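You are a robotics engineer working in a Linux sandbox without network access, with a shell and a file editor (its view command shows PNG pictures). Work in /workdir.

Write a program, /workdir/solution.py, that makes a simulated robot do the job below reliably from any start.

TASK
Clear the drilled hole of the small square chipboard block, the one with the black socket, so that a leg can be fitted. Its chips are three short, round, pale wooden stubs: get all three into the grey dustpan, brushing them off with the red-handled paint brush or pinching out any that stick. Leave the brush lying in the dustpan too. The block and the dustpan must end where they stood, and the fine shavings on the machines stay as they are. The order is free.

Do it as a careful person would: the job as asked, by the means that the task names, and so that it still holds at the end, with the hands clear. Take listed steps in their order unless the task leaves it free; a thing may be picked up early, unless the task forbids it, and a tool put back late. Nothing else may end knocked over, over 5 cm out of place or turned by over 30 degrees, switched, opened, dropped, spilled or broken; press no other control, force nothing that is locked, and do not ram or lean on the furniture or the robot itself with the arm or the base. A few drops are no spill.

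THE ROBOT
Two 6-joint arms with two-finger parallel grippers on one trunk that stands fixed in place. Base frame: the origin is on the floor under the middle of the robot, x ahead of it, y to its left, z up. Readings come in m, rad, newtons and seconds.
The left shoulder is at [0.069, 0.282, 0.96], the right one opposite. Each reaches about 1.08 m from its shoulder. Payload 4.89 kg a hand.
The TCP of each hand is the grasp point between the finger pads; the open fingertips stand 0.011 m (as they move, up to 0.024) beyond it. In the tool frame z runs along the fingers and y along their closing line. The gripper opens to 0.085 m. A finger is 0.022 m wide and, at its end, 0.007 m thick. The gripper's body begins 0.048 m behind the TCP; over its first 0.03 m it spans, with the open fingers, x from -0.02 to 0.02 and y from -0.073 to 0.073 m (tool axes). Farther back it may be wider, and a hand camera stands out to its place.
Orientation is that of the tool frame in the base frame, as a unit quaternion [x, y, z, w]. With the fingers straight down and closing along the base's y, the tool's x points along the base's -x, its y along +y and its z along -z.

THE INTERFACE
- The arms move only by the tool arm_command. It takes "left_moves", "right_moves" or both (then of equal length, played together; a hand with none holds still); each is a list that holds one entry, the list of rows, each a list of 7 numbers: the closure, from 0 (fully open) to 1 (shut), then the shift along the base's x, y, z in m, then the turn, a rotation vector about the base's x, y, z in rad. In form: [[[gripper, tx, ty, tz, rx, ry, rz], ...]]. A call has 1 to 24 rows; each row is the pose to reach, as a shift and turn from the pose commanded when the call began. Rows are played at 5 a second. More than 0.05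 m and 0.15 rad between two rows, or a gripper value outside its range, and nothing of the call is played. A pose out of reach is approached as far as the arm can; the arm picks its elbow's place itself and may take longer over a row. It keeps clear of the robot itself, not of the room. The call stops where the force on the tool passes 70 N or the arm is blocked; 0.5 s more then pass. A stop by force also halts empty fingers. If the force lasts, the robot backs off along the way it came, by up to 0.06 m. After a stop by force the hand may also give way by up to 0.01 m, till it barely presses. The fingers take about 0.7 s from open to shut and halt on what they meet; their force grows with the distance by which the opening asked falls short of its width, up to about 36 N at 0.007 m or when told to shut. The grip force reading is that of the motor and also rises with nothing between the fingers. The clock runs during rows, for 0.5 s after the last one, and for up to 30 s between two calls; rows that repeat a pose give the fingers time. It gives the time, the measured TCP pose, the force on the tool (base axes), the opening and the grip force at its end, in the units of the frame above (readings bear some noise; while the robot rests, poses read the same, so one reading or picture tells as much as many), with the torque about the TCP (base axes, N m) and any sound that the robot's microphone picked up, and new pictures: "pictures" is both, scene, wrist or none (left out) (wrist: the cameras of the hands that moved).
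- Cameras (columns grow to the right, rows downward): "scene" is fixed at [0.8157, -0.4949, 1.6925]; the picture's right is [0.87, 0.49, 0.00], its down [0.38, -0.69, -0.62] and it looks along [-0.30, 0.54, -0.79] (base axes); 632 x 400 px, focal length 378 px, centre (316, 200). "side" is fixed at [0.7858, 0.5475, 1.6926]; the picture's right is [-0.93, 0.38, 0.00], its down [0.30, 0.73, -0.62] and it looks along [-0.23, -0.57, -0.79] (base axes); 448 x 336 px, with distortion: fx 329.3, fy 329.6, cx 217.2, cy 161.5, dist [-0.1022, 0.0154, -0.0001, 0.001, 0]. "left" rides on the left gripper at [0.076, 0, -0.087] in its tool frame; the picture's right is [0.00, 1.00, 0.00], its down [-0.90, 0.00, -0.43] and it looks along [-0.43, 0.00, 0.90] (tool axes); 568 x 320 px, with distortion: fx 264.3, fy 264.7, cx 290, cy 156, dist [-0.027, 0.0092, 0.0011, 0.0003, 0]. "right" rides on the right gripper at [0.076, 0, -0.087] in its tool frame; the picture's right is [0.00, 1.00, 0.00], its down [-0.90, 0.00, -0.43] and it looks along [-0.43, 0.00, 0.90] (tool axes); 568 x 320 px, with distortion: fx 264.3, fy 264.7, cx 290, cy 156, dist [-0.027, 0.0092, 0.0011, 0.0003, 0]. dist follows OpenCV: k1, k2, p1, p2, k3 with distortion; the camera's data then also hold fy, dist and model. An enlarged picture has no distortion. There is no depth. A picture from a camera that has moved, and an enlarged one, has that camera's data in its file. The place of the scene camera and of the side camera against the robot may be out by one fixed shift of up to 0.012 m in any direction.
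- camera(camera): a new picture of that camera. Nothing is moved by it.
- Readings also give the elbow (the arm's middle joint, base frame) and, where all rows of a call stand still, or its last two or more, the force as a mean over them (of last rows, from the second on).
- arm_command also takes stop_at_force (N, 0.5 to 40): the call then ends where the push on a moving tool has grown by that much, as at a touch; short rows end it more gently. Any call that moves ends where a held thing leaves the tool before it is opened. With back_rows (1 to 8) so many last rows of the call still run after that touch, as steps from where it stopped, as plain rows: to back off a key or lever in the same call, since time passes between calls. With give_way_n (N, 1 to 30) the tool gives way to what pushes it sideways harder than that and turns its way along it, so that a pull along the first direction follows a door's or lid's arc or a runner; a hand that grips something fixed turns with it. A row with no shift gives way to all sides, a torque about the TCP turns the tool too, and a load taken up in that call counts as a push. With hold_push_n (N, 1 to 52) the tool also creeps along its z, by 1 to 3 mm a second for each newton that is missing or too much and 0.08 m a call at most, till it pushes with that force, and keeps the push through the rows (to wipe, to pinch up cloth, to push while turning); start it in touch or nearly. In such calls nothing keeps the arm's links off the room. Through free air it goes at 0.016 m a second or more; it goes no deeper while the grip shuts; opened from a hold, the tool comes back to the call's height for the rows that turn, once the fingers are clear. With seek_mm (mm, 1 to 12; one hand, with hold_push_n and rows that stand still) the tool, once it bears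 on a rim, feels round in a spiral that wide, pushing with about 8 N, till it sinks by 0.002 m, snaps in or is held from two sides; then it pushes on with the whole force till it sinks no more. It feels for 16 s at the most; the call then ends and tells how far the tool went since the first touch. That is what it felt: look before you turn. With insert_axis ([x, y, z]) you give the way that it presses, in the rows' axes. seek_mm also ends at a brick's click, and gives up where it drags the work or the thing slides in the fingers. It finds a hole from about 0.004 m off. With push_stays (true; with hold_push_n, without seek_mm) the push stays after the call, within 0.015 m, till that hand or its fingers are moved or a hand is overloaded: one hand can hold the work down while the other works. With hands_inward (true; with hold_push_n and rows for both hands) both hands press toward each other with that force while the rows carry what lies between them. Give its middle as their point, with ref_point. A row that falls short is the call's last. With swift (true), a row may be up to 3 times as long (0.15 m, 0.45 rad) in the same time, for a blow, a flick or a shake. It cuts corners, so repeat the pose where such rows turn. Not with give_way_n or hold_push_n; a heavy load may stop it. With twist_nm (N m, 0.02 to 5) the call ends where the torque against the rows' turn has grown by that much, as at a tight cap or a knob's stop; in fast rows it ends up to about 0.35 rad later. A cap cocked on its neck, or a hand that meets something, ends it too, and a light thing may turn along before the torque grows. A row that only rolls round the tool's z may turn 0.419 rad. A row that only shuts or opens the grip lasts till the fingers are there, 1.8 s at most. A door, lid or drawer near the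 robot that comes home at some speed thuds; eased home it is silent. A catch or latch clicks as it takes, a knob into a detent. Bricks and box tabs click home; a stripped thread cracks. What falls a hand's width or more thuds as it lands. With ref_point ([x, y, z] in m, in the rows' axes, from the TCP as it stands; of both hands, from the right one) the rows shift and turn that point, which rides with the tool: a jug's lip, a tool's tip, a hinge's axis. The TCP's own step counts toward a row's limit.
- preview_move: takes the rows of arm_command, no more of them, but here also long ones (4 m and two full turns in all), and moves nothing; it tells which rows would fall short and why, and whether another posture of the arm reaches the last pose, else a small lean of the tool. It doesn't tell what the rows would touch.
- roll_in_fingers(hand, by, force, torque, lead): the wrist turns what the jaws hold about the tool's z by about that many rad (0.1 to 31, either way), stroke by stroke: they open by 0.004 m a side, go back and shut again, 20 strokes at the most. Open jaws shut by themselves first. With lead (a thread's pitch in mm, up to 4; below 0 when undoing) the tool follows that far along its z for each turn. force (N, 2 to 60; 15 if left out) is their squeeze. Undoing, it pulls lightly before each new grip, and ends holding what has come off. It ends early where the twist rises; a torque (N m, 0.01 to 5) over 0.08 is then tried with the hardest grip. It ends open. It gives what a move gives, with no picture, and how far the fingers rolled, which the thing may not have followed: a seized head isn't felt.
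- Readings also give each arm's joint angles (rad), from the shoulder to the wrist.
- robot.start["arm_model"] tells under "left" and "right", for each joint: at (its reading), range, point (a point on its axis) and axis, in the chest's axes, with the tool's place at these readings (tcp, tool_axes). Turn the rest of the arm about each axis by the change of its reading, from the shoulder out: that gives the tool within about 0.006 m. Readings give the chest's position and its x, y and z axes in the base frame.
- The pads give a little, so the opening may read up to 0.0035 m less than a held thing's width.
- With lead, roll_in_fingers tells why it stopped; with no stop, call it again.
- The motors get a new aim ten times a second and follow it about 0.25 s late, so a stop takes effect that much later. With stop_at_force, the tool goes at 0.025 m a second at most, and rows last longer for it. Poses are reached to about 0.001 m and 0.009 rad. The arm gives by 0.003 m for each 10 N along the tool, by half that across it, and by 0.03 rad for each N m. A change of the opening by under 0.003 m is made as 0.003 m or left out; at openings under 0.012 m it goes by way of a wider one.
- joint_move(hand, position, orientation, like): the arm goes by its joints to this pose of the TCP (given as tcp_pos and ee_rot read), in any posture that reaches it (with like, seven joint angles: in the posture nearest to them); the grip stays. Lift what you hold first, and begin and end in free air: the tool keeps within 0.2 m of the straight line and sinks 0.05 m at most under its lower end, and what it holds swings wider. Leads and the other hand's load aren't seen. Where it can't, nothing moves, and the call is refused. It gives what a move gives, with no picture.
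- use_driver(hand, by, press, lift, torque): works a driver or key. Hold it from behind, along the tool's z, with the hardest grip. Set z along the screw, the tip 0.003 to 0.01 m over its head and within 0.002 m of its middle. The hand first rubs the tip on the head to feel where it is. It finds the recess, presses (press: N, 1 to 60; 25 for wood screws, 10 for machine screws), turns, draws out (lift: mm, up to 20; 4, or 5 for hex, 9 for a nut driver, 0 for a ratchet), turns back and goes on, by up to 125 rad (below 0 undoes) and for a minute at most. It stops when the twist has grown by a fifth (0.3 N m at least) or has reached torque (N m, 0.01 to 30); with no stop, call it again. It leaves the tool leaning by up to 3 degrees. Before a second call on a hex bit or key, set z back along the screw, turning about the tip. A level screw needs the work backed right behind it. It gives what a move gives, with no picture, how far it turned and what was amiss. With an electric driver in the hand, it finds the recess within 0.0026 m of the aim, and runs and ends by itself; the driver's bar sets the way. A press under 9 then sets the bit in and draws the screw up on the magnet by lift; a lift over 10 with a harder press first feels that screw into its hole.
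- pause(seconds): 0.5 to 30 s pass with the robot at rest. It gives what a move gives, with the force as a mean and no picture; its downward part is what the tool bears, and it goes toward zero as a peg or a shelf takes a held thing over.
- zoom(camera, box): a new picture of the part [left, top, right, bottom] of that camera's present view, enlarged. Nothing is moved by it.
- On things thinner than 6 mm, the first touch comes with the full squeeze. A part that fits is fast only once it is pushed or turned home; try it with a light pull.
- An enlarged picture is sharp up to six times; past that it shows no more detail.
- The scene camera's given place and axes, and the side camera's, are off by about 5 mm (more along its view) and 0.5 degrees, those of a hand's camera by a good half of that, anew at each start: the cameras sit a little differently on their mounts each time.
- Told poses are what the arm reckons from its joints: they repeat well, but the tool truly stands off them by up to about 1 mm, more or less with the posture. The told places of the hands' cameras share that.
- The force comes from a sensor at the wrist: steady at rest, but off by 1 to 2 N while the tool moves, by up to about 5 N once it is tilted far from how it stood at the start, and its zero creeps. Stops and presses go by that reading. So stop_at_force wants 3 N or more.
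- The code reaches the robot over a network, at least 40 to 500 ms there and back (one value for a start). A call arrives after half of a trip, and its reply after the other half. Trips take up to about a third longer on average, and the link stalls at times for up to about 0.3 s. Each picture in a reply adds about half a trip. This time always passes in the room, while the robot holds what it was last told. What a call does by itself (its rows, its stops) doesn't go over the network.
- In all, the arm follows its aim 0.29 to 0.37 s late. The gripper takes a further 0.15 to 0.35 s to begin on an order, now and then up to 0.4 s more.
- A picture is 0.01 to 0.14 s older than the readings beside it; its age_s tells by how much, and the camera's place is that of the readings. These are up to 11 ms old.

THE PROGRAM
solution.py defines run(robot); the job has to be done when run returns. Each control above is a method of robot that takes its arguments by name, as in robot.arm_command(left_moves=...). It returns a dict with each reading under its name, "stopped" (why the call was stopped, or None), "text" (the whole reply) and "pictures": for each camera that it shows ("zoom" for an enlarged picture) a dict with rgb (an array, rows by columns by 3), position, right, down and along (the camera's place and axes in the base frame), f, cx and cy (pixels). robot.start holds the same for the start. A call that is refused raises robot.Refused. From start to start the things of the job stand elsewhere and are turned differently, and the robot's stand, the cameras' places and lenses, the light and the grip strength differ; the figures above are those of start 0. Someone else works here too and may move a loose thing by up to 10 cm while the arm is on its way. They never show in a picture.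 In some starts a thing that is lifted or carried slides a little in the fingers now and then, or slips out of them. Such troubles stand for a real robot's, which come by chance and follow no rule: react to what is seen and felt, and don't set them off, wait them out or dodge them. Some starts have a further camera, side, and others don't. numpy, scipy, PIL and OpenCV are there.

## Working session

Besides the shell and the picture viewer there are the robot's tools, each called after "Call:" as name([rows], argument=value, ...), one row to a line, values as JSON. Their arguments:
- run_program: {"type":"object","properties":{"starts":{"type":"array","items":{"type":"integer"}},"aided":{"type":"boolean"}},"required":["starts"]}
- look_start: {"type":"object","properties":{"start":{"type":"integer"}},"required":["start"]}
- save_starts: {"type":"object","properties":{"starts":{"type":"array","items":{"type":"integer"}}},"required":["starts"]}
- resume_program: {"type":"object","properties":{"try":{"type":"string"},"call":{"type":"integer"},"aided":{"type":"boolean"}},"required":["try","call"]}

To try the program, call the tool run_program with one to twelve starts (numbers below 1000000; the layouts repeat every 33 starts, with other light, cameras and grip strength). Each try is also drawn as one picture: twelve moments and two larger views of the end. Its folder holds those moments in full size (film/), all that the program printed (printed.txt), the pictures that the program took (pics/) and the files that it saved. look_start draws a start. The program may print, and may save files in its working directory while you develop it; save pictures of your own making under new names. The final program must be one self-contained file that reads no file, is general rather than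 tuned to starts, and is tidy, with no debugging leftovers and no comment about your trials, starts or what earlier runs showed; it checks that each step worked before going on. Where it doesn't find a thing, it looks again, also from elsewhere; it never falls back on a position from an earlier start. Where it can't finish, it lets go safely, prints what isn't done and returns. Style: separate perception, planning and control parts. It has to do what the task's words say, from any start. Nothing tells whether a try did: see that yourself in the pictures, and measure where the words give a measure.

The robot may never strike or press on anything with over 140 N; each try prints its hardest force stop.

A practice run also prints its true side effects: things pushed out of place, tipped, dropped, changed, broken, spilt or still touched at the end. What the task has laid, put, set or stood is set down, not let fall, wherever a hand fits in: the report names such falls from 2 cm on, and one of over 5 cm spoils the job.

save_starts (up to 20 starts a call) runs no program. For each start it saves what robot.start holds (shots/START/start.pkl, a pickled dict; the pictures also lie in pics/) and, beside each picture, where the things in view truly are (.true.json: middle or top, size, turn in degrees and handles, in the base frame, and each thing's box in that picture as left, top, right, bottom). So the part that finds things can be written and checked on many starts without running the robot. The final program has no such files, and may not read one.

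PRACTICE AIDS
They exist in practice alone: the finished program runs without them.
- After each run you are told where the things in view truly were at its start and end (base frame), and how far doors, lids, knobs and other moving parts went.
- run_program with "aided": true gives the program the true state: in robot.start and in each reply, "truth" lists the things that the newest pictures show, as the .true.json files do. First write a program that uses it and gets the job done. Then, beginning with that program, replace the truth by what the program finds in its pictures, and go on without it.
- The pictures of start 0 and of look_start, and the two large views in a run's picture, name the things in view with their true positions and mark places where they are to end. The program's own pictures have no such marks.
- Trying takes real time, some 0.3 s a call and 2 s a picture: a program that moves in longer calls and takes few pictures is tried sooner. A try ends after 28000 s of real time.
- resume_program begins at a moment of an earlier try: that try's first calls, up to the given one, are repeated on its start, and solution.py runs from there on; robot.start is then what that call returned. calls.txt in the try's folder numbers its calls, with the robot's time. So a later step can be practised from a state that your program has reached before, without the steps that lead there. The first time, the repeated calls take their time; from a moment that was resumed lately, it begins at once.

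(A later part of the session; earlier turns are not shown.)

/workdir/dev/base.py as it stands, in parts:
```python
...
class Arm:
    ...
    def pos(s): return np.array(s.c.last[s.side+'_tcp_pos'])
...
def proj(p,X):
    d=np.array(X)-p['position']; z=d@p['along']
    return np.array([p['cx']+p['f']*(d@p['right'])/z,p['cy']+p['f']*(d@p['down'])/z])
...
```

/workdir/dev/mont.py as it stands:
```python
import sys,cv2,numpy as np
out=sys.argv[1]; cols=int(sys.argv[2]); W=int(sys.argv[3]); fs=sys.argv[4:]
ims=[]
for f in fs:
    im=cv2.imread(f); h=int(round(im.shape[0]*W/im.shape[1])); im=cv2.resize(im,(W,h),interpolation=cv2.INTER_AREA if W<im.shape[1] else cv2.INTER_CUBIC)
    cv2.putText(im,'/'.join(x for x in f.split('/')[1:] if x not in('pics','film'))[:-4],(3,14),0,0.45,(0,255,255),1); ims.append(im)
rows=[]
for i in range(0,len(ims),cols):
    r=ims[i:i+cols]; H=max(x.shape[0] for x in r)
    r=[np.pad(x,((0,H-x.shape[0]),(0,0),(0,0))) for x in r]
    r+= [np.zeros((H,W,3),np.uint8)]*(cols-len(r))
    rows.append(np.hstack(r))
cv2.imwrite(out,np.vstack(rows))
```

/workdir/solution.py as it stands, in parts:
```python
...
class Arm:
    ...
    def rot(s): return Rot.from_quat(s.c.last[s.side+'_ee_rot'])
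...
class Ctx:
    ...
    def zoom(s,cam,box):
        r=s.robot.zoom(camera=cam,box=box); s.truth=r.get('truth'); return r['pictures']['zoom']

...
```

View /workdir/pics/a.png

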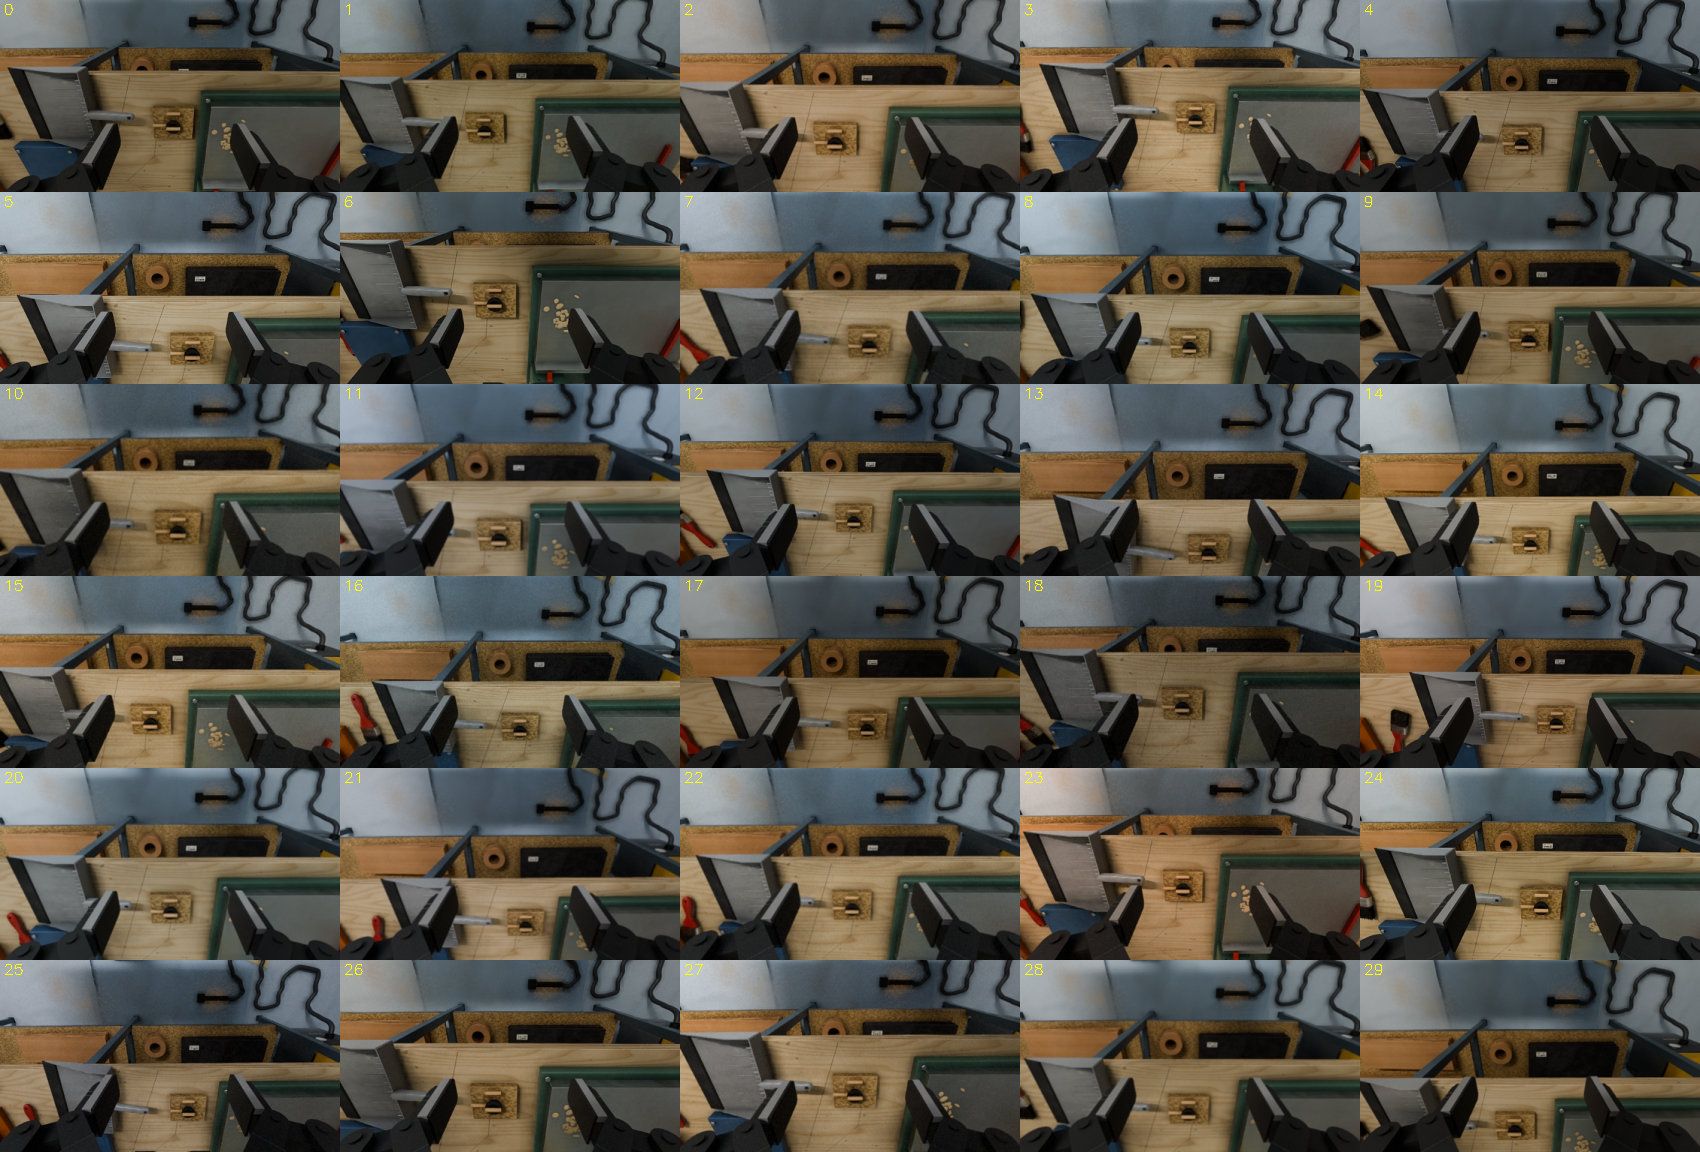

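```bash
cd /workdir; cat > dev/cam0.py <<'E'
import numpy as np, cv2, pickle, itertools
from scipy.spatial.transform import Rotation as Rot
from scipy.optimize import least_squares
def tip_reach(width):
    lever=lambda w: np.sqrt(0.057**2-(w/2-0.0065)**2)
    return 0.011+lever(width)-lever(0.085)
class View:
    def __init__(s,p,mount=None):
        s.rgb=p['rgb']; s.p0=np.array(p['position']); s.A0=Rot.from_matrix(np.array([p['right'],p['down'],p['along']])).as_matrix()
        s.K=np.array([[p['f'],0,p['cx']],[0,p.get('fy',p['f']),p['cy']],[0,0,1]]); s.dist=np.array(p.get('dist',np.zeros(5)),float)
        s.set(np.zeros(6) if mount is None else mount)
        s.free=np.ones(s.rgb.shape[:2],np.uint8)
        if 'tcp' in p:
            R=Rot.from_quat(p['q']); w=p['width']/2; t=tip_reach(p['width'])
            for sg in(-1,1):
                for xs,ys,zs in (((-.014,.014),(w-.003,w+.017),(t+.003,t-.04)),((-.022,.022),(w-.012,w+.036),(t-.031,t-.06))):
                    c=np.array(list(itertools.product(xs,sg*np.array(ys),zs)))
                    cv2.fillConvexPoly(s.free,cv2.convexHull(s.project(R.apply(c)+p['tcp']).astype(np.int32)),0)
    def set(s,m):
        s.pos=s.p0+m[:3]@s.A0; s.A=Rot.from_rotvec(m[3:]).as_matrix().T@s.A0
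    def project(s,X):
        d=(np.asarray(X)-s.pos)@s.A.T; z=np.maximum(d[...,2],1e-3); x=d[...,0]/z; y=d[...,1]/z
        r2=np.minimum(x*x+y*y,3); k1,k2,p1,p2,k3=s.dist; g=1+r2*(k1+r2*(k2+r2*k3))
        return np.stack([s.K[0,0]*(x*g+2*p1*x*y+p2*(r2+2*x*x))+s.K[0,2]+OFF,s.K[1,1]*(y*g+p1*(r2+2*y*y)+2*p2*x*y)+s.K[1,2]+OFF],-1)
    def rays(s,px):
        n=cv2.undistortPoints(np.asarray(px,float).reshape(-1,1,2)-OFF,s.K,s.dist)[:,0]
        return np.c_[n,np.ones(len(n))]@s.A
    def onplane(s,px,z):
        r=s.rays(px); return s.pos+r*((z-s.pos[2])/r[:,2])[:,None]
    def grid(s,c,half,res,z):
        xs=np.arange(-half[0],half[0]+1e-9,res)+c[0]; ys=np.arange(-half[1],half[1]+1e-9,res)+c[1]
        G=np.stack([*np.meshgrid(xs,ys,indexing='ij'),np.full((len(xs),len(ys)),z)],-1); return G
    def ortho(s,c,half,res,z):
        G=s.grid(c,half,res,z); m=s.project(G).astype(np.float32)
        return cv2.remap(s.rgb,m,None,cv2.INTER_CUBIC),cv2.remap(s.free,m,None,cv2.INTER_NEAREST),m
OFF=-0.5
def calibrate(views,c,zb,verbose=True):
    res=0.0008; P=14; S=14; M=[]
    for lift,half in ((0.018,(0.05,0.055)),(0,(0.14,0.14))):
        O=[]
        for v in views:
            im,ok,m=v.ortho(c,np.add(half,S*res),res,zb+lift); g=np.log(im.mean(2).astype(np.float32)+5)
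            O.append((cv2.GaussianBlur(g,(0,0),1)-cv2.GaussianBlur(g,(0,0),5),ok,m))
        H,W=O[0][0].shape
        for a,b in itertools.combinations(range(len(views)),2):
            for i in range(P+S,H-P-S,P):
                for j in range(P+S,W-P-S,P):
                    if not(O[a][1][i-P:i+P+1,j-P:j+P+1].all() and O[b][1][i-P-S:i+P+S+1,j-P-S:j+P+S+1].all()): continue
                    if lift==0 and abs(i-H/2)*res<0.075 and abs(j-W/2)*res<0.08: continue
                    r=cv2.matchTemplate(O[b][0][i-P-S:i+P+S+1,j-P-S:j+P+S+1],O[a][0][i-P:i+P+1,j-P:j+P+1],cv2.TM_CCOEFF_NORMED)
                    u,w=np.unravel_index(r.argmax(),r.shape)
                    if r[u,w]<0.7 or min(u,w)==0 or max(u,w)==2*S: continue
                    cu=2*r[u,w]-r[u-1,w]-r[u+1,w]; cw=2*r[u,w]-r[u,w-1]-r[u,w+1]
                    if min(cu,cw)<0.03: continue
                    du=(r[u+1,w]-r[u-1,w])/(2*cu); dw=(r[u,w+1]-r[u,w-1])/(2*cw)
                    pb=[cv2.getRectSubPix(np.ascontiguousarray(O[b][2][...,k]),(1,1),(float(j+w-S+dw),float(i+u-S+du)))[0,0] for k in(0,1)]
                    M.append((a,b,lift,*O[a][2][i,j],*pb))
    M=np.array(M)
    def f(x):
        out=np.zeros((len(M),2))
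        for k,v in enumerate(views):
            v.set(x[:6])
            for col,sl,sg in((0,slice(3,5),1),(1,slice(5,7),-1)):
                q=M[:,col]==k
                if q.any(): out[q]+=sg*v.onplane(M[q][:,sl],x[6]+M[q,2])[:,:2]
        return np.r_[out.ravel()/0.0007,x[:3]/0.003,x[3:6]/0.006]
    r=least_squares(f,np.r_[np.zeros(6),zb],loss='soft_l1',x_scale=1e-3); r=least_squares(f,r.x,loss='cauchy',x_scale=1e-3); e=f(r.x)[:-6]*0.7
    if verbose: print('n',len(M),(M[:,2]>0).sum(),'mount',np.round(r.x[:6]*1e3,1),'z',round(r.x[6],4),'med',np.median(abs(e)).round(2))
    return r.x
def tri(views,pxs):
    A=np.zeros((3,3)); b=np.zeros(3)
    for v,p in zip(views,pxs):
        r=v.rays([p])[0]; r/=np.linalg.norm(r); Q=np.eye(3)-np.outer(r,r); A+=Q; b+=Q@v.pos
    return np.linalg.solve(A,b)
def ruled(v,c,half,res,z,step=0.02):
    im=v.ortho(c,half,res,z)[0][:,:,::-1].copy(); im=np.clip(im*1.3,0,255).astype(np.uint8)
    for k in np.arange(-20,21)*step:
        i=int(round((k+half[0])/res)); j=int(round((k+half[1])/res))
        cv2.putText(im,'%d'%round(k*1000),(2,i+4),0,0.35,(0,255,255),1); cv2.putText(im,'%d'%round(k*1000),(j-8,10),0,0.35,(0,255,255),1)
        for k2 in np.arange(-20,21)*step: cv2.circle(im,(int(round((k2+half[1])/res)),i),1,(0,255,0),-1)
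    return im
E
cat > dev/m1.py <<'E'
import sys; sys.path.insert(0,'dev')
from cam0 import *
D=pickle.load(open('runs/011_start24/views.pkl','rb')); V=[View(d) for d in D]
for idx in ([0,1,2,9],[1,2,9],[0,1,2,3,9,10],[0,1,2]):
    for v in V: v.set(np.zeros(6))
    x=calibrate([V[i] for i in idx],(0.72,0.316),0.9)
for v in V: v.set(np.zeros(6))
x=calibrate([V[i] for i in [0,1,2,3,9,10]],(0.72,0.316),0.9)
for v in V[:11]: v.set(x[:6])
a=np.hstack([ruled(V[i],(0.72,0.316),(0.07,0.07),0.00035,z) for i,z in((1,0.918),(2,0.918),(9,0.918),(1,0.934))])
b=np.hstack([ruled(V[5],(0.67,0.044),(0.14,0.18),0.00045,z) for z in (0.902,0.96)])
W=max(a.shape[1],b.shape[1])
cv2.imwrite('pics/a.png',np.vstack([np.pad(x,((0,0),(0,W-x.shape[1]),(0,0))) for x in(a,b)]))
E
python3 dev/m1.py
```

```text
n 176 109 mount [ 0.5  4.   5.6  3.3 -3.5 -0.2] z 0.9011 med 0.21
n 72 45 mount [ 0.6  5.9  5.7  4.5 -3.9  0.5] z 0.9059 med 0.16
n 400 226 mount [ 0.7  4.5  4.6  3.6 -3.9 -1.9] z 0.902 med 0.25
n 119 67 mount [ 0.7  4.1  6.8  4.5 -3.5 -0.9] z 0.9004 med 0.2
n 400 226 mount [ 0.7  4.5  4.6  3.6 -3.9 -1.9] z 0.902 med 0.25
```

View /workdir/pics/a.png

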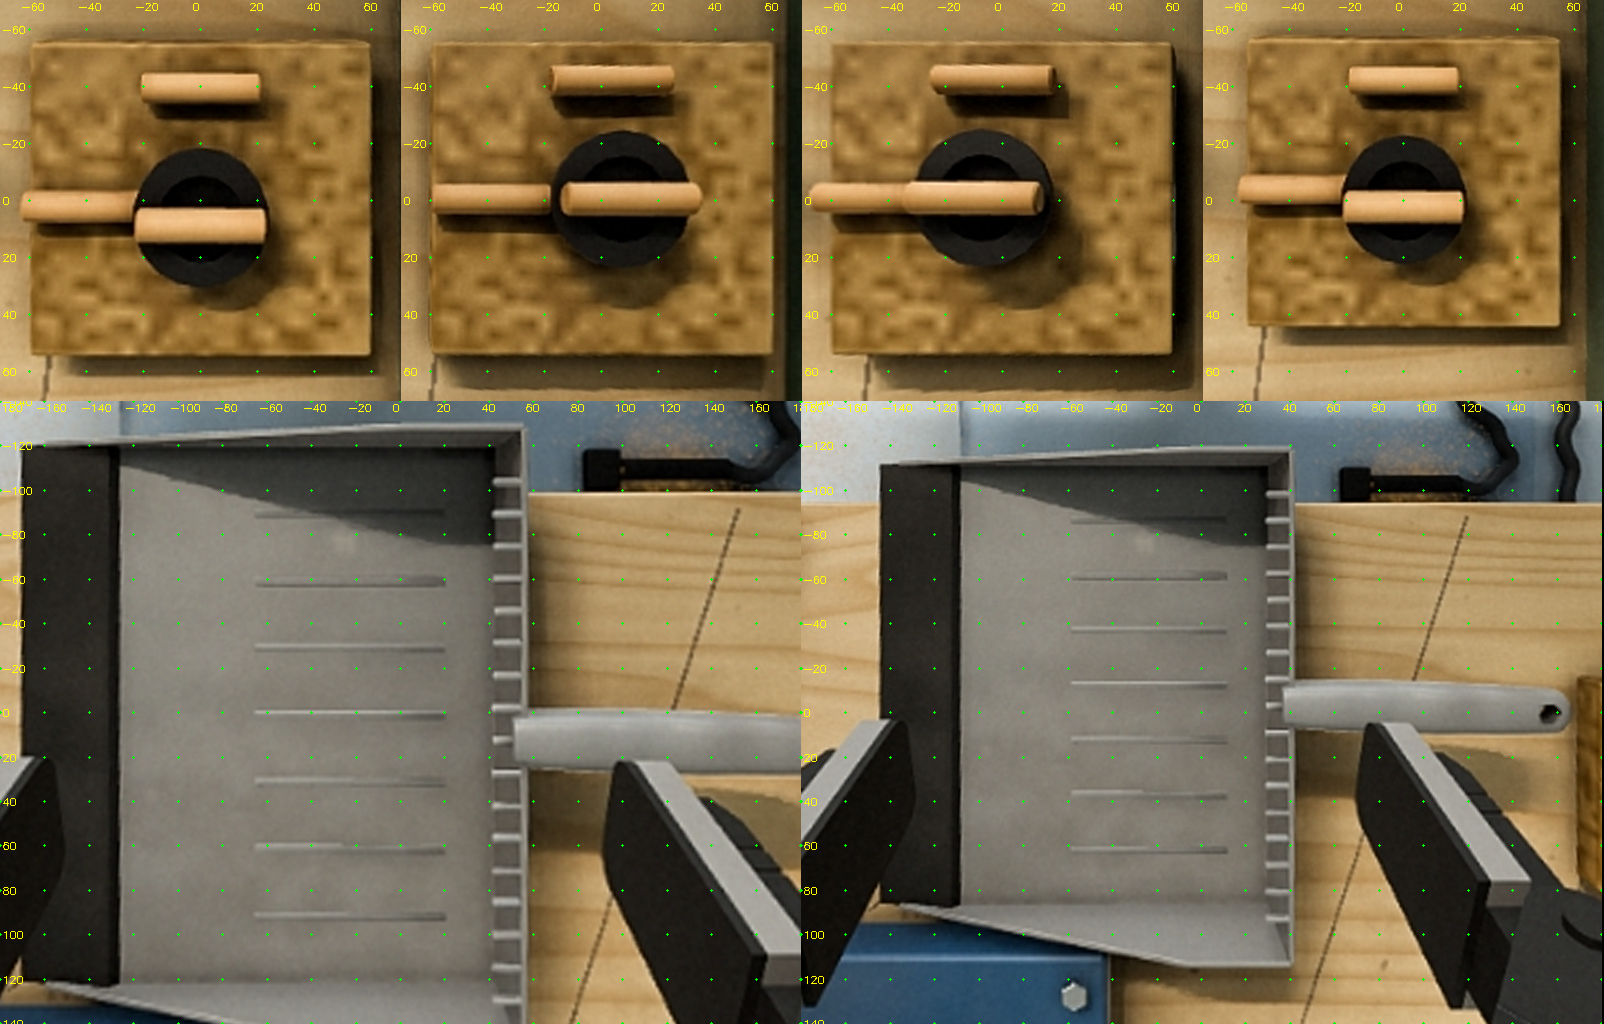

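```bash
cd /workdir; cat > dev/m2.py <<'E'
import sys; sys.path.insert(0,'dev')
from cam0 import *
D=pickle.load(open('runs/011_start24/views.pkl','rb')); V=[View(d) for d in D]
def brush(v,z):
    a=np.radians(-17); u=np.array([np.cos(a),np.sin(a),0]); w=np.array([-u[1],u[0],0]); res=0.0003
    U,W=np.meshgrid(np.arange(-.125,.125,res),np.arange(-.04,.04,res))
    G=np.array([0.68,-0.219,z])+U[...,None]*u+W[...,None]*w
    im=cv2.remap(v.rgb,v.project(G).astype(np.float32),None,cv2.INTER_CUBIC)[:,:,::-1]; im=np.clip(im*1.4,0,255).astype(np.uint8)
    for k in range(-120,121,10):
        j=int((k/1000+.125)/res)
        if k%20==0: cv2.putText(im,str(k),(j-8,10),0,0.35,(0,0,0),1)
        for q in range(-30,31,10): cv2.circle(im,(j,int((q/1000+.04)/res)),1,(0,255,0),-1)
    return im
a=np.hstack([brush(V[12],0.911),brush(V[13],0.911)])
def grid(v):
    im=cv2.resize(v.rgb[:,:,::-1],(832,469),interpolation=cv2.INTER_CUBIC); s=832/568
    for x in range(0,568,40):
        cv2.putText(im,str(x),(int(x*s),10),0,0.35,(0,255,255),1)
        for y in range(0,320,40): cv2.circle(im,(int(x*s),int(y*s)),1,(0,255,0),-1)
    for y in range(40,320,40): cv2.putText(im,str(y),(0,int(y*s)),0,0.35,(0,255,255),1)
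    return im
b=np.vstack([np.hstack([grid(V[16]),grid(V[18])]),np.hstack([grid(V[17]),grid(V[19])])])
W=max(a.shape[1],b.shape[1])
cv2.imwrite('pics/a.png',np.vstack([np.pad(x,((0,0),(0,W-x.shape[1]),(0,0))) for x in(a,b)]))
E
python3 dev/m2.py
```

```text
(no output)
```

View /workdir/pics/a.png

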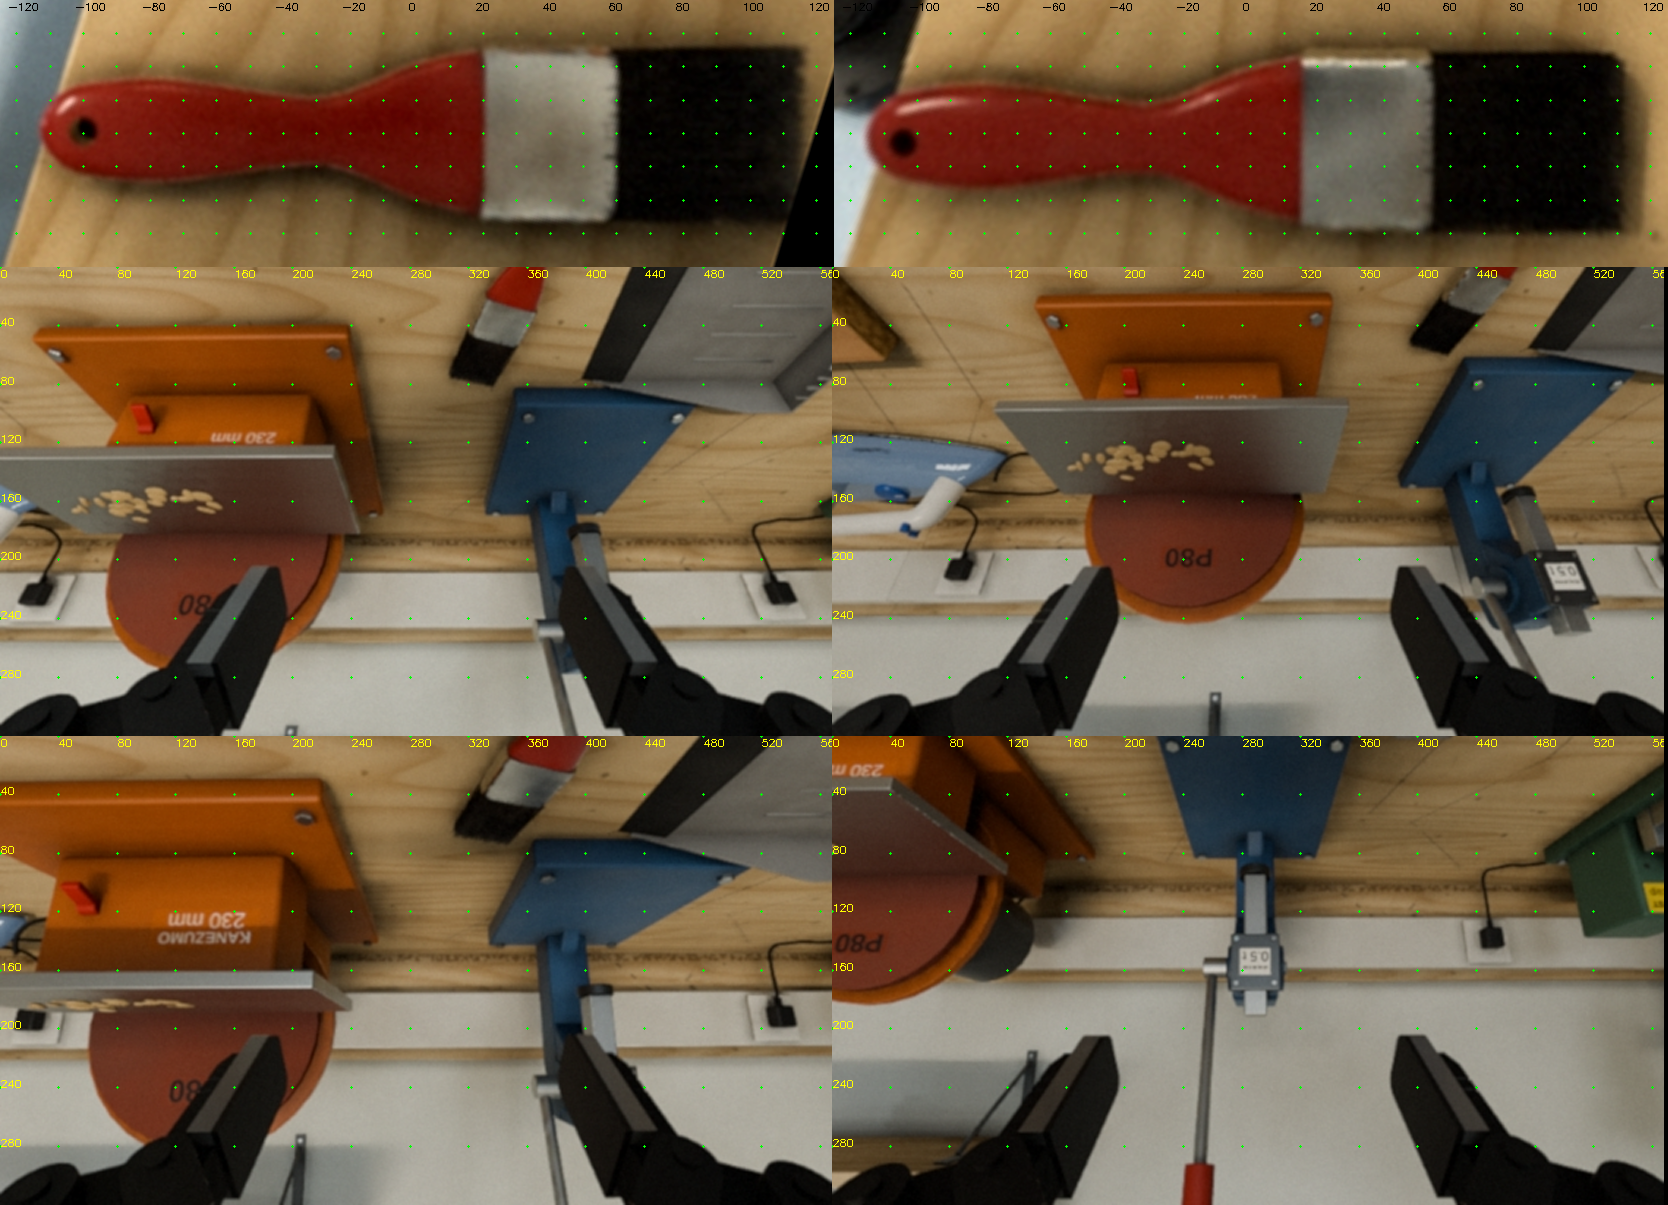

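```bash
cd /workdir; cat > dev/m3.py <<'E'
import sys; sys.path.insert(0,'dev')
from cam0 import *
D=pickle.load(open('runs/011_start24/views.pkl','rb')); V=[View(d) for d in D]
s=568/832
off={16:(0,267),18:(832,267),17:(0,736),19:(832,736)}
def T(name,**k):
    vs=[V[int(a[1:])] for a in k]; px=[(np.array(p)-off[int(a[1:])])*s for a,p in k.items()]
    X=tri(vs,px); print(name,np.round(X,3),np.round([np.linalg.norm(v.project(X)-p) for v,p in zip(vs,px)],1))
T('sander base front +y top',v16=(348,337),v18=(1331,305),v17=(321,797))
T('sander base front -y top',v16=(34,340),v18=(1036,306))
T('sander base back +y',v16=(382,514),v17=(378,942),v19=(1094,856))
T('table front +y top',v16=(334,458),v18=(1347,409),v17=(312,988),v19=(892,790))
T('table back +y top',v16=(358,534),v18=(1325,492),v17=(349,1010),v19=(1004,876))
T('table front -y top',v18=(996,410),v16=(-45,458))
T('disc P80',v16=(200,603),v18=(1188,558),v19=(860,943))
T('press front -y top',v16=(515,400),v18=(1466,366),v17=(535,856))
T('press front +y top',v16=(692,406),v18=(1634,372),v17=(748,868))
T('press back -y',v16=(490,514),v18=(1404,486),v17=(492,945),v19=(1194,856))
T('press back +y',v16=(606,514),v17=(616,945),v19=(1316,856))
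T('ram foot',v16=(586,528),v18=(1518,494),v17=(596,990),v19=(1254,870))
T('label',v18=(1563,574),v19=(1255,960))
T('hub',v16=(542,628),v18=(1478,587),v17=(540,1085),v19=(1208,966))
T('sander box front +y top',v16=(309,418),v17=(279,905))
print(V[18].onplane([((1188-832)*s,(622-267)*s)],1.19))
E
python3 dev/m3.py
python3 - <<'E'
import pickle,numpy as np
d=pickle.load(open('/workdir/shots/0/start.pkl','rb'))
for side in('left','right'):
    m=d['arm_model'][side]; P=np.array(m['point']); A=np.array(m['axis'])
    print(np.linalg.norm(P[3]-P[1]), np.linalg.norm(np.cross(P[3]-P[1],A[1])), np.linalg.norm(np.cross(P[4]-P[3],A[1])), (P[1]-P[0])@A[1],(P[3]-P[0])@A[1],(P[4]-P[0])@A[1],(P[5]-P[0])@A[1],np.linalg.norm(P[6]-P[5]),np.linalg.norm(np.array(m['tcp'])-P[6]))
E
```

```text
sander base front +y top [ 0.727 -0.373  0.916] [0.2 0.6 1. ]
sander base front -y top [ 0.722 -0.668  0.925] [0.3 0.2]
sander base back +y [ 1.072 -0.372  0.924] [0.8 0.3 1.1]
table front +y top [ 0.732 -0.372  1.054] [1.2 0.5 0.3 1. ]
table back +y top [ 0.866 -0.372  1.056] [0.8 0.9 1.8 1.1]
table front -y top [ 0.728 -0.667  1.056] [0. 0.]
disc P80 [ 0.873 -0.522  1.131] [1.5 0.8 0.9]
press front -y top [ 0.805 -0.2    0.921] [1.1 0.9 0.8]
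press front +y top [ 0.799 -0.009  0.934] [0.6 0.4 0.4]
press back -y [ 1.045 -0.197  0.938] [1.4 0.6 0.4 0.7]
press back +y [ 1.052 -0.003  0.935] [0.9 1.  0.7]
ram foot [ 0.923 -0.102  1.024] [1.2 1.3 0.7 0.5]
label [ 0.908 -0.101  1.14 ] [0.7 0.6]
hub [ 0.975 -0.16   1.133] [1.6 1.9 1.2 0.9]
sander box front +y top [ 0.766 -0.411  0.983] [0.9 1.1]
[[ 0.90374024 -0.52116943  1.19      ]]
0.4447392944186515 0.4249722582904154 0.3920095169798521 -0.13800732 -0.006960139999999987 -0.007018549999999991 -0.13399748999999997 0.1415141335697605 0.1420001408450006
0.4447475238829329 0.42504408757404827 0.39192567671166983 0.13797752999999996 0.007045529999999986 0.006986119999999975 0.13405571 0.14142464424561935 0.14210003518648404
```

```bash
cd /workdir; cat > dev/base2.py <<'E'
import numpy as np, pickle, cv2
from scipy.spatial.transform import Rotation as Rot
DOWN = Rot.from_quat([0,1,0,0]); UP=np.array([0,0,1.])
def wrap(a): return (a+np.pi)%(2*np.pi)-np.pi
def hd(a): return np.array([np.cos(a),np.sin(a),0.])
def tip_reach(width):
    lever=lambda w: np.sqrt(0.057**2-(w/2-0.0065)**2)
    return 0.011+lever(width)-lever(0.085)
def tool(yaw,lean=0.,toward=None):
    t=yaw if toward is None else toward
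    return Rot.from_rotvec(lean*hd(t-np.pi/2))*Rot.from_euler('z',yaw)*DOWN
def split(r):
    z=r.apply(UP); ax=np.cross(-UP,z); n=np.linalg.norm(ax); sw=ax/max(n,1e-9)*np.arctan2(n,-z[2])
    x=(Rot.from_rotvec(-sw)*r).apply([-1,0,0]); return np.r_[sw[:2],np.arctan2(x[1],x[0])]
def join(a): return Rot.from_rotvec([a[0],a[1],0])*Rot.from_euler('z',a[2])*DOWN
class Arm:
    def __init__(s,c,side):
        s.c=c; s.side=side; s.grip=0. if s.width>0.08 else 1.; s.base=np.array([0.06,0.42 if side=='left' else -0.42])
    pos=property(lambda s:np.array(s.c.last[s.side+'_tcp_pos'])); rot=property(lambda s:Rot.from_quat(s.c.last[s.side+'_ee_rot']))
    width=property(lambda s:s.c.last[s.side+'_width']); force=property(lambda s:np.array(s.c.last[s.side+'_ft_force']))
    def ang(s,p,r):
        a=split(r); d=p[:2]-s.base; az=np.arctan2(d[1],d[0])+(0.17 if s.side=='left' else -0.17); a[2]=az+wrap(a[2]-az); return a
    def path(s,way,step=0.04,rstep=0.12,**kw):
        P=[]; p0,a0=s.pos,s.ang(s.pos,s.rot)
        for p,r in way:
            p=np.array(p,float); a=s.ang(p,r); n=int(max(1,np.ceil(np.linalg.norm(p-p0)/step),np.ceil(np.linalg.norm(a-a0)/rstep)))
            P+=[(p0+(p-p0)*k/n,join(a0+(a-a0)*k/n)) for k in range(1,n+1)]; p0,a0=p,a
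        while P:
            ch,P=P[:24],P[24:]; p0,r0=s.pos,s.rot
            rows=[[float(x) for x in(s.grip,*(p-p0),*(r*r0.inv()).as_rotvec())] for p,r in ch]
            rep=s.c.last=s.c.robot.arm_command(**{s.side+'_moves':[rows]},**kw)
            if rep['stopped']: print('STOP',s.side,rep['stopped'][:90],s.pos,s.force); return False
            e=np.linalg.norm(s.pos-ch[-1][0]); er=(s.rot*ch[-1][1].inv()).magnitude()
            if e>0.004 or er>0.03: print('short',s.side,np.round(ch[-1][0],4),s.pos,round(er,3),s.force,rep[s.side+'_joint angles']); return False
        return True
    def go(s,p=None,r=None,**kw): return s.path([(s.pos if p is None else p,s.rot if r is None else r)],**kw)
    def jaws(s,w):
        s.grip=float(np.clip(1-w/0.085,0,1)); s.c.last=s.c.robot.arm_command(**{s.side+'_moves':[[[s.grip,0,0,0,0,0,0]]]})
class Ctx:
    def __init__(s,robot):
        s.robot=robot; s.last=robot.start; s.L=Arm(s,'left'); s.R=Arm(s,'right'); s.T={}; s.note(robot.start.get('truth'))
    def note(s,tr):
        new={}
        for t in tr or []:
            if 'centre' in t: new.setdefault(t['name'].split()[-1],[]).append(t)
        s.T.update(new)
    def pic(s,cam):
        r=s.robot.camera(camera=cam); s.note(r.get('truth')); return r['pictures'][cam]
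    def get(s,n): t=s.T[n][0]; return np.array(t['centre']),np.radians(t['yaw'])
    def show(s,tag,names=('dowel','block','dustpan','brush')):
        print(tag,'|'.join(f"{n[:3]} {t['centre']} {t.get('yaw'):.0f}/{t.get('tilt')}" for n in names for t in s.T.get(n,[])))
E
cat > dev/exp1.py <<'E'
def brush_grasp(c,b,floor,s,lean,flip):
    r=tool(b+(np.pi if flip else 0),lean,b); z=r.apply(UP)
    tip=c+s*hd(b); tip[2]=floor+0.002+0.011*np.sin(abs(lean)); tip+=hd(b)*0.005*np.sin(lean)
    return tip-z*tip_reach(0.03),r
def pan_grip(P,phi):
    return P+0.072*hd(phi)+[0,0,0.945-P[2]],tool(phi+np.pi)
def pan_path(P0,phi0,P1,phi1,C):
    way=[]
    for t in np.linspace(0,np.pi,27):
        a=phi0+(phi1-phi0)*t/np.pi; way.append(pan_grip(C+0.062*hd(a),a))
    return way+[pan_grip(P1,phi1)]
def stage(c):
    L,R=c.L,c.R
    c.pic('scene'); B,_=c.get('block'); P,phi=c.get('dustpan'); phi+=np.pi
    for k in range(2):
        bc,b=c.get('brush'); p,r=brush_grasp(bc,b,0.9,-0.03,0,False); R.go(p+[0,0,0.06],r); c.pic('right')
    R.jaws(0.05); R.go(p,r); R.jaws(0); R.go(p+[0,0,0.08])
    tc=P-0.07*hd(phi)-0.005*hd(phi+np.pi/2); p,r=brush_grasp(tc,phi+np.pi/4,0.905,-0.03,0,False)
    R.go(p+[0,0,0.075],r); R.go(p,r,stop_at_force=4); R.jaws(0.05); R.go(p+[0,0,0.1]); R.go([0.5,-0.2,1.15],tool(0)); c.pic('scene'); c.show('staged')
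    p,r=pan_grip(P,phi); L.go(p+[0,0,0.1],r); L.jaws(0.055); L.go(p); L.jaws(0)
    P1=np.array([P[0]-0.003,B[1]-0.06-0.1715-0.002,P[2]]); C=np.array([B[0]-0.1,B[1]-0.25,P[2]])
    L.path(pan_path(P,phi,P1,1.5*np.pi,C),step=0.015,rstep=0.125); print(L.force); L.jaws(0.055); L.go(L.pos+[0,0,0.1]); c.pic('scene'); c.show('turned')
def run(robot):
    c=Ctx(robot); L,R=c.L,c.R
    stage(c)
    bc,b=c.get('brush'); p,r=brush_grasp(bc,b,0.905,-0.075,np.radians(45),True)
    L.go(p+[0,0,0.1],r); c.pic('left'); L.jaws(0.05); L.go(p+[0,0,0.02]); L.go(p,stop_at_force=4); L.jaws(0); print(L.width); c.pic('left'); c.show('gripped')
    Rb=Rot.from_euler('z',b); tipT=L.rot.inv().apply(bc+0.11*hd(b)-L.pos); RT=L.rot.inv()*Rb; print(tipT,RT.as_quat())
    L.go(p+[0,0,0.08]); 
    def blade(tip,face,pitch=np.radians(85)):
        r=Rot.from_euler('z',face)*Rot.from_euler('y',pitch)*RT.inv(); return np.array(tip)-r.apply(tipT),r
    B,_=c.get('block')
    L.go(*blade(B+[-0.08,-0.14,0.08],-np.pi/2,0.9)); L.go(*blade(B+[0.02,0,0.08],np.pi)); c.pic('left'); c.pic('scene'); c.show('up')
    print(c.last['left_joint angles'])
E
cat dev/base2.py dev/exp1.py > solution.py
```

```text
(no output)
```

Call:
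run_program(starts=[24], aided=true)

```text
start 24: the program ran to its end; ended at 68 s after 37 calls; force stops 0; side effects: oil brush tipped; dustpan was pushed out of place; oil brush is still touched; picture: runs/012_start24/film.png
truly, at the start (base frame, m): wooden dowel middle [0.72, 0.316, 0.939], turned -90.0 degrees; dustpan top [0.67, 0.006, 0.905], turned -90.0 degrees; wooden dowel middle [0.72, 0.276, 0.923], turned -90.0 degrees; wooden dowel middle [0.68, 0.316, 0.923], turned -90.0 degrees; oil brush middle [0.68, -0.219, 0.908], turned -17.0 degrees; dustpan middle [0.67, 0.044, 0.932], turned -90.0 degrees; pine filler strip middle [0.615, -0.404, 0.909], turned -93.0 degrees; leg socket middle [0.72, 0.316, 0.925], slid to 0.0 (shut 0.0, open 0.012); leg block middle [0.72, 0.316, 0.909], turned -90.0 degrees; arbor press ram middle [0.93, -0.1, 1.102], slid to -0.0 (shut 0.0, open 0.068); arbor press lever middle [0.911, -0.154, 1.315], turned to -0.0 degrees (shut 0.0, open 70.0)
truly, at the end (base frame, m): wooden dowel middle [0.72, 0.316, 0.939], turned -90.0 degrees; dustpan top [0.668, 0.12, 0.905], turned 90.0 degrees; wooden dowel middle [0.72, 0.276, 0.923], turned -90.0 degrees; wooden dowel middle [0.68, 0.316, 0.923], turned -90.0 degrees; oil brush middle [0.752, 0.315, 1.101], turned -176.0 degrees; leg socket middle [0.72, 0.316, 0.925], slid to 0.0 (shut 0.0, open 0.012); leg block middle [0.72, 0.316, 0.909], turned -90.0 degrees; hinge borer switch middle [0.932, 0.45, 0.994], turned to -0.0 degrees (shut 0.0, open 50.0); pine filler strip middle [0.615, -0.404, 0.909], turned -93.0 degrees; dustpan middle [0.667, 0.082, 0.932], turned 90.0 degrees; hinge borer head middle [0.903, 0.64, 1.212], slid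 to -0.0 (shut 0.0, open 0.075); hinge borer lever middle [0.842, 0.563, 1.445], turned to -0.0 degrees (shut 0.0, open 45.0); cup bit middle [0.895, 0.64, 1.05], turned to 0.0 degrees (shut 0.0, open 360.0); arbor press ram middle [0.93, -0.1, 1.102], slid to -0.0 (shut 0.0, open 0.068); arbor press lever middle [0.911, -0.154, 1.315], turned to -0.0 degrees (shut 0.0, open 70.0)
truly, parts that move: leg socket slides from 0 (shut) to 12 (open) mm: 0 at the start, 0 to 0 on the way, 0 at the end; arbor press ram slides from 0 (shut) to 68 (open) mm: -0 at the start, -0 to -0 on the way, -0 at the end; arbor press lever turns from 0 (shut) to 70 (open) degrees: -0 at the start, -0 to -0 on the way, -0 at the end; disc sander switch turns from 0 (shut) to 50 (open) degrees: -0 at the start, -0 to -0 on the way, -0 at the end; sanding disc turns from 0 (shut) to 360 (open) degrees: 0 at the start, 0 to 0 on the way, 0 at the end; hinge borer switch turns from 0 (shut) to 50 (open) degrees: -0 at the start, -0 to -0 on the way, -0 at the end; hinge borer head slides from 0 (shut) to 75 (open) mm: -0 at the start, -0 to -0 on the way, -0 at the end; hinge borer lever turns from 0 (shut) to 45 (open) degrees: -0 at the start, -0 to -0 on the way, -0 at the end
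staged dow [0.72, 0.316, 0.939] -90/0|dow [0.72, 0.276, 0.923] -90/0|dow [0.68, 0.316, 0.923] -90/0|blo [0.72, 0.316, 0.909] -90/0|dus [0.67, 0.044, 0.932] -90/0|bru [0.675, -0.026, 0.913] 135/2
[-1.6 -1.4  3.4]
turned dow [0.72, 0.316, 0.939] -90/0|dow [0.72, 0.276, 0.923] -90/0|dow [0.68, 0.316, 0.923] -90/0|blo [0.72, 0.316, 0.909] -90/0|dus [0.667, 0.082, 0.932] 90/0|bru [0.668, 0.153, 0.913] -47/2
0.0308
gripped dow [0.72, 0.316, 0.939] -90/0|dow [0.72, 0.276, 0.923] -90/0|dow [0.68, 0.316, 0.923] -90/0|blo [0.72, 0.316, 0.909] -90/0|dus [0.667, 0.082, 0.932] 90/0|bru [0.668, 0.153, 0.913] -47/2
[0.12695015 0.000409   0.15364154] [-9.23422133e-01 -2.62334856e-04 -3.83785738e-01 -4.94772691e-05]
up dow [0.72, 0.316, 0.939] -90/0|dow [0.72, 0.276, 0.923] -90/0|dow [0.68, 0.316, 0.923] -90/0|blo [0.72, 0.316, 0.909] -90/0|dus [0.667, 0.082, 0.932] 90/0|bru [0.752, 0.315, 1.101] -176/87
[-0.059, 0.129, 0.0, 1.625, 2.452, 1.529, -0.042]
```

```bash
cd /workdir; tail -5 runs/012_start24/calls.txt; cat > dev/exp2.py <<'E'
def run(robot):
    class W: pass
    w=W(); w.start=robot.pause(seconds=0.5); w.arm_command=robot.arm_command; w.camera=robot.camera
    c=Ctx(w); L,R=c.L,c.R
    tipT=np.array([0.12695015,0.000409,0.15364154]); RT=Rot.from_quat([-9.23422133e-01,-2.62334856e-04,-3.83785738e-01,-4.94772691e-05])
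    B=np.array([0.72,0.316,0])
    def blade(tip,face,pitch=np.radians(85)):
        r=Rot.from_euler('z',np.radians(face))*Rot.from_euler('y',pitch)*RT.inv(); return B+np.array(tip)-r.apply(tipT),r
    def Z(tag):
        p=c.pic('scene'); d=B+[-0.02,-0.03,0.93]-p['position']; z=d@p['along']; u=p['cx']+p['f']*(d@p['right'])/z; v=p['cy']+p['f']*(d@p['down'])/z
        robot.zoom(camera='scene',box=[int(u-55),int(v-45),int(u+55),int(v+45)]); c.show(tag,('dowel','block','dustpan')); print('   tip',np.round(L.pos+L.rot.apply(tipT)-B,4),c.T['brush'][0]['tilt'])
    L.go(*blade([0.038,0,0.93],180)); L.go(*blade([0.038,0,0.91],180),stop_at_force=3); Z('touch')
    L.go(*blade([0.038,0,0.938],180)); L.go(*blade([-0.018,0,0.938],180),step=0.005); Z('T')
    L.go(*blade([0.02,-0.052,0.945],180)); L.go(*blade([0.02,-0.052,0.921],180)); L.go(*blade([-0.028,-0.052,0.921],180),step=0.005); Z('S')
    L.go(*blade([-0.02,-0.052,0.96],180)); L.go(*blade([-0.049,0.04,0.96],270)); L.go(*blade([-0.049,0.04,0.921],270)); Z('lane0')
    L.go(*blade([-0.049,-0.02,0.921],270),step=0.005); Z('lane1')
    L.go(*blade([-0.049,-0.075,0.921],270),step=0.005); Z('lane2')
    L.go(*blade([-0.049,-0.075,0.908],270),stop_at_force=3); Z('down')
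    L.go(*blade([-0.049,-0.16,0.908],270),step=0.005); Z('in')
    L.go(*blade([-0.049,-0.15,0.96],270)); Z('end')
E
cat dev/base2.py dev/exp2.py > solution.py
```

```text
33 61.6 s arm_command
34 64.3 s arm_command
35 68.1 s arm_command
36 68.1 s camera
37 68.3 s camera
```

Call:
resume_program(try="runs/012_start24", call=35, aided=true)

```text
start 24: the program ran to its end; ended at 102 s after 34 calls; force stops 0; side effects: oil brush tipped; dustpan was pushed out of place; oil brush is still touched; picture: runs/013_start24/film.png
truly, at the start (base frame, m): wooden dowel middle [0.72, 0.316, 0.939], turned -90.0 degrees; dustpan top [0.67, 0.006, 0.905], turned -90.0 degrees; wooden dowel middle [0.72, 0.276, 0.923], turned -90.0 degrees; wooden dowel middle [0.68, 0.316, 0.923], turned -90.0 degrees; oil brush middle [0.68, -0.219, 0.908], turned -17.0 degrees; dustpan middle [0.67, 0.044, 0.932], turned -90.0 degrees; pine filler strip middle [0.615, -0.404, 0.909], turned -93.0 degrees; leg socket middle [0.72, 0.316, 0.925], slid to 0.0 (shut 0.0, open 0.012); leg block middle [0.72, 0.316, 0.909], turned -90.0 degrees; arbor press ram middle [0.93, -0.1, 1.102], slid to -0.0 (shut 0.0, open 0.068); arbor press lever middle [0.911, -0.154, 1.315], turned to -0.0 degrees (shut 0.0, open 70.0)
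truly, at the end (base frame, m): wooden dowel middle [0.679, 0.251, 0.906], turned 179.0 degrees; dustpan top [0.668, 0.12, 0.905], turned 90.0 degrees; wooden dowel middle [0.687, 0.136, 0.909], turned 90.0 degrees; wooden dowel middle [0.652, 0.291, 0.905], turned -91.0 degrees; oil brush middle [0.671, 0.175, 1.07], turned -91.0 degrees; dustpan middle [0.667, 0.082, 0.932], turned 90.0 degrees; leg socket middle [0.72, 0.316, 0.925], slid to 0.0 (shut 0.0, open 0.012); leg block middle [0.72, 0.316, 0.909], turned -90.0 degrees; pine filler strip middle [0.615, -0.404, 0.909], turned -93.0 degrees; arbor press ram middle [0.93, -0.1, 1.102], slid to -0.0 (shut 0.0, open 0.068); hinge borer switch middle [0.932, 0.45, 0.994], turned to -0.0 degrees (shut 0.0, open 50.0); arbor press lever middle [0.911, -0.154, 1.315], turned to -0.0 degrees (shut 0.0, open 70.0)
truly, parts that move: leg socket slides from 0 (shut) to 12 (open) mm: 0 at the start, 0 to 0 on the way, 0 at the end; arbor press ram slides from 0 (shut) to 68 (open) mm: -0 at the start, -0 to -0 on the way, -0 at the end; arbor press lever turns from 0 (shut) to 70 (open) degrees: -0 at the start, -0 to -0 on the way, -0 at the end; disc sander switch turns from 0 (shut) to 50 (open) degrees: -0 at the start, -0 to -0 on the way, -0 at the end; sanding disc turns from 0 (shut) to 360 (open) degrees: 0 at the start, 0 to 0 on the way, 0 at the end; hinge borer switch turns from 0 (shut) to 50 (open) degrees: -0 at the start, -0 to -0 on the way, -0 at the end; hinge borer head slides from 0 (shut) to 75 (open) mm: -0 at the start, -0 to -0 on the way, -0 at the end; hinge borer lever turns from 0 (shut) to 45 (open) degrees: -0 at the start, -0 to -0 on the way, -0 at the end
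STOP left stopped in row 1 (left hand): the force on the tool changed by as much as was asked; the c [0.7575 0.3159 1.1162] [ 1.3 -0.7 -1.7]
touch dow [0.72, 0.316, 0.939] -90/0|dow [0.72, 0.276, 0.923] -90/0|dow [0.68, 0.316, 0.923] -90/0|blo [0.72, 0.316, 0.909] -90/0|dus [0.667, 0.082, 0.932] 90/0
   tip [3.900e-02 7.000e-04 9.169e-01] 87
T dow [0.697, 0.314, 0.923] -97/46|dow [0.72, 0.276, 0.923] -90/0|dow [0.671, 0.317, 0.923] -93/89|blo [0.72, 0.316, 0.909] -90/0|dus [0.667, 0.082, 0.932] 90/0
   tip [-1.720e-02  7.000e-04  9.387e-01] 87
S dow [0.689, 0.315, 0.923] -120/46|dow [0.688, 0.276, 0.923] -91/0|dow [0.67, 0.317, 0.923] -93/90|blo [0.72, 0.316, 0.909] -90/0|dus [0.667, 0.082, 0.932] 90/0
   tip [-0.0278 -0.0513  0.9206] 87
lane0 dow [0.689, 0.315, 0.923] -120/46|dow [0.688, 0.276, 0.923] -91/0|dow [0.67, 0.317, 0.923] -93/90|blo [0.72, 0.316, 0.909] -90/0|dus [0.667, 0.082, 0.932] 90/0
   tip [-0.0485  0.0399  0.921 ] 87
lane1 dow [0.679, 0.289, 0.923] 180/46|dow [0.688, 0.264, 0.923] -90/0|dow [0.652, 0.291, 0.905] -91/134|blo [0.72, 0.316, 0.909] -90/0|dus [0.667, 0.082, 0.932] 90/0
   tip [-0.0491 -0.0211  0.9206] 86
lane2 dow [0.679, 0.251, 0.906] 180/139|dow [0.688, 0.235, 0.924] -90/86|dow [0.652, 0.291, 0.905] -91/134|blo [0.72, 0.316, 0.909] -90/0|dus [0.667, 0.082, 0.932] 90/0
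   tip [-0.0505 -0.0738  0.9214] 87
down dow [0.679, 0.251, 0.906] 179/138|dow [0.688, 0.234, 0.925] -91/89|dow [0.652, 0.291, 0.905] -91/134|blo [0.72, 0.316, 0.909] -90/0|dus [0.667, 0.082, 0.932] 90/0
   tip [-0.0474 -0.0753  0.9084] 87
in dow [0.679, 0.251, 0.906] 179/135|dow [0.687, 0.136, 0.909] 90/180|dow [0.652, 0.291, 0.905] -91/134|blo [0.72, 0.316, 0.909] -90/0|dus [0.667, 0.082, 0.932] 90/0
   tip [-0.0504 -0.1594  0.9077] 87
end dow [0.679, 0.251, 0.906] 179/135|dow [0.687, 0.136, 0.909] 90/180|dow [0.652, 0.291, 0.905] -91/134|blo [0.72, 0.316, 0.909] -90/0|dus [0.667, 0.082, 0.932] 90/0
   tip [-0.0491 -0.1511  0.9598] 86
```

```bash
cd /workdir; d=$(ls -d runs/* | tail -1); python3 dev/mont.py pics/a.png 5 340 $(ls $d/pics/*zoom.png)
```

```text
(no output)
```

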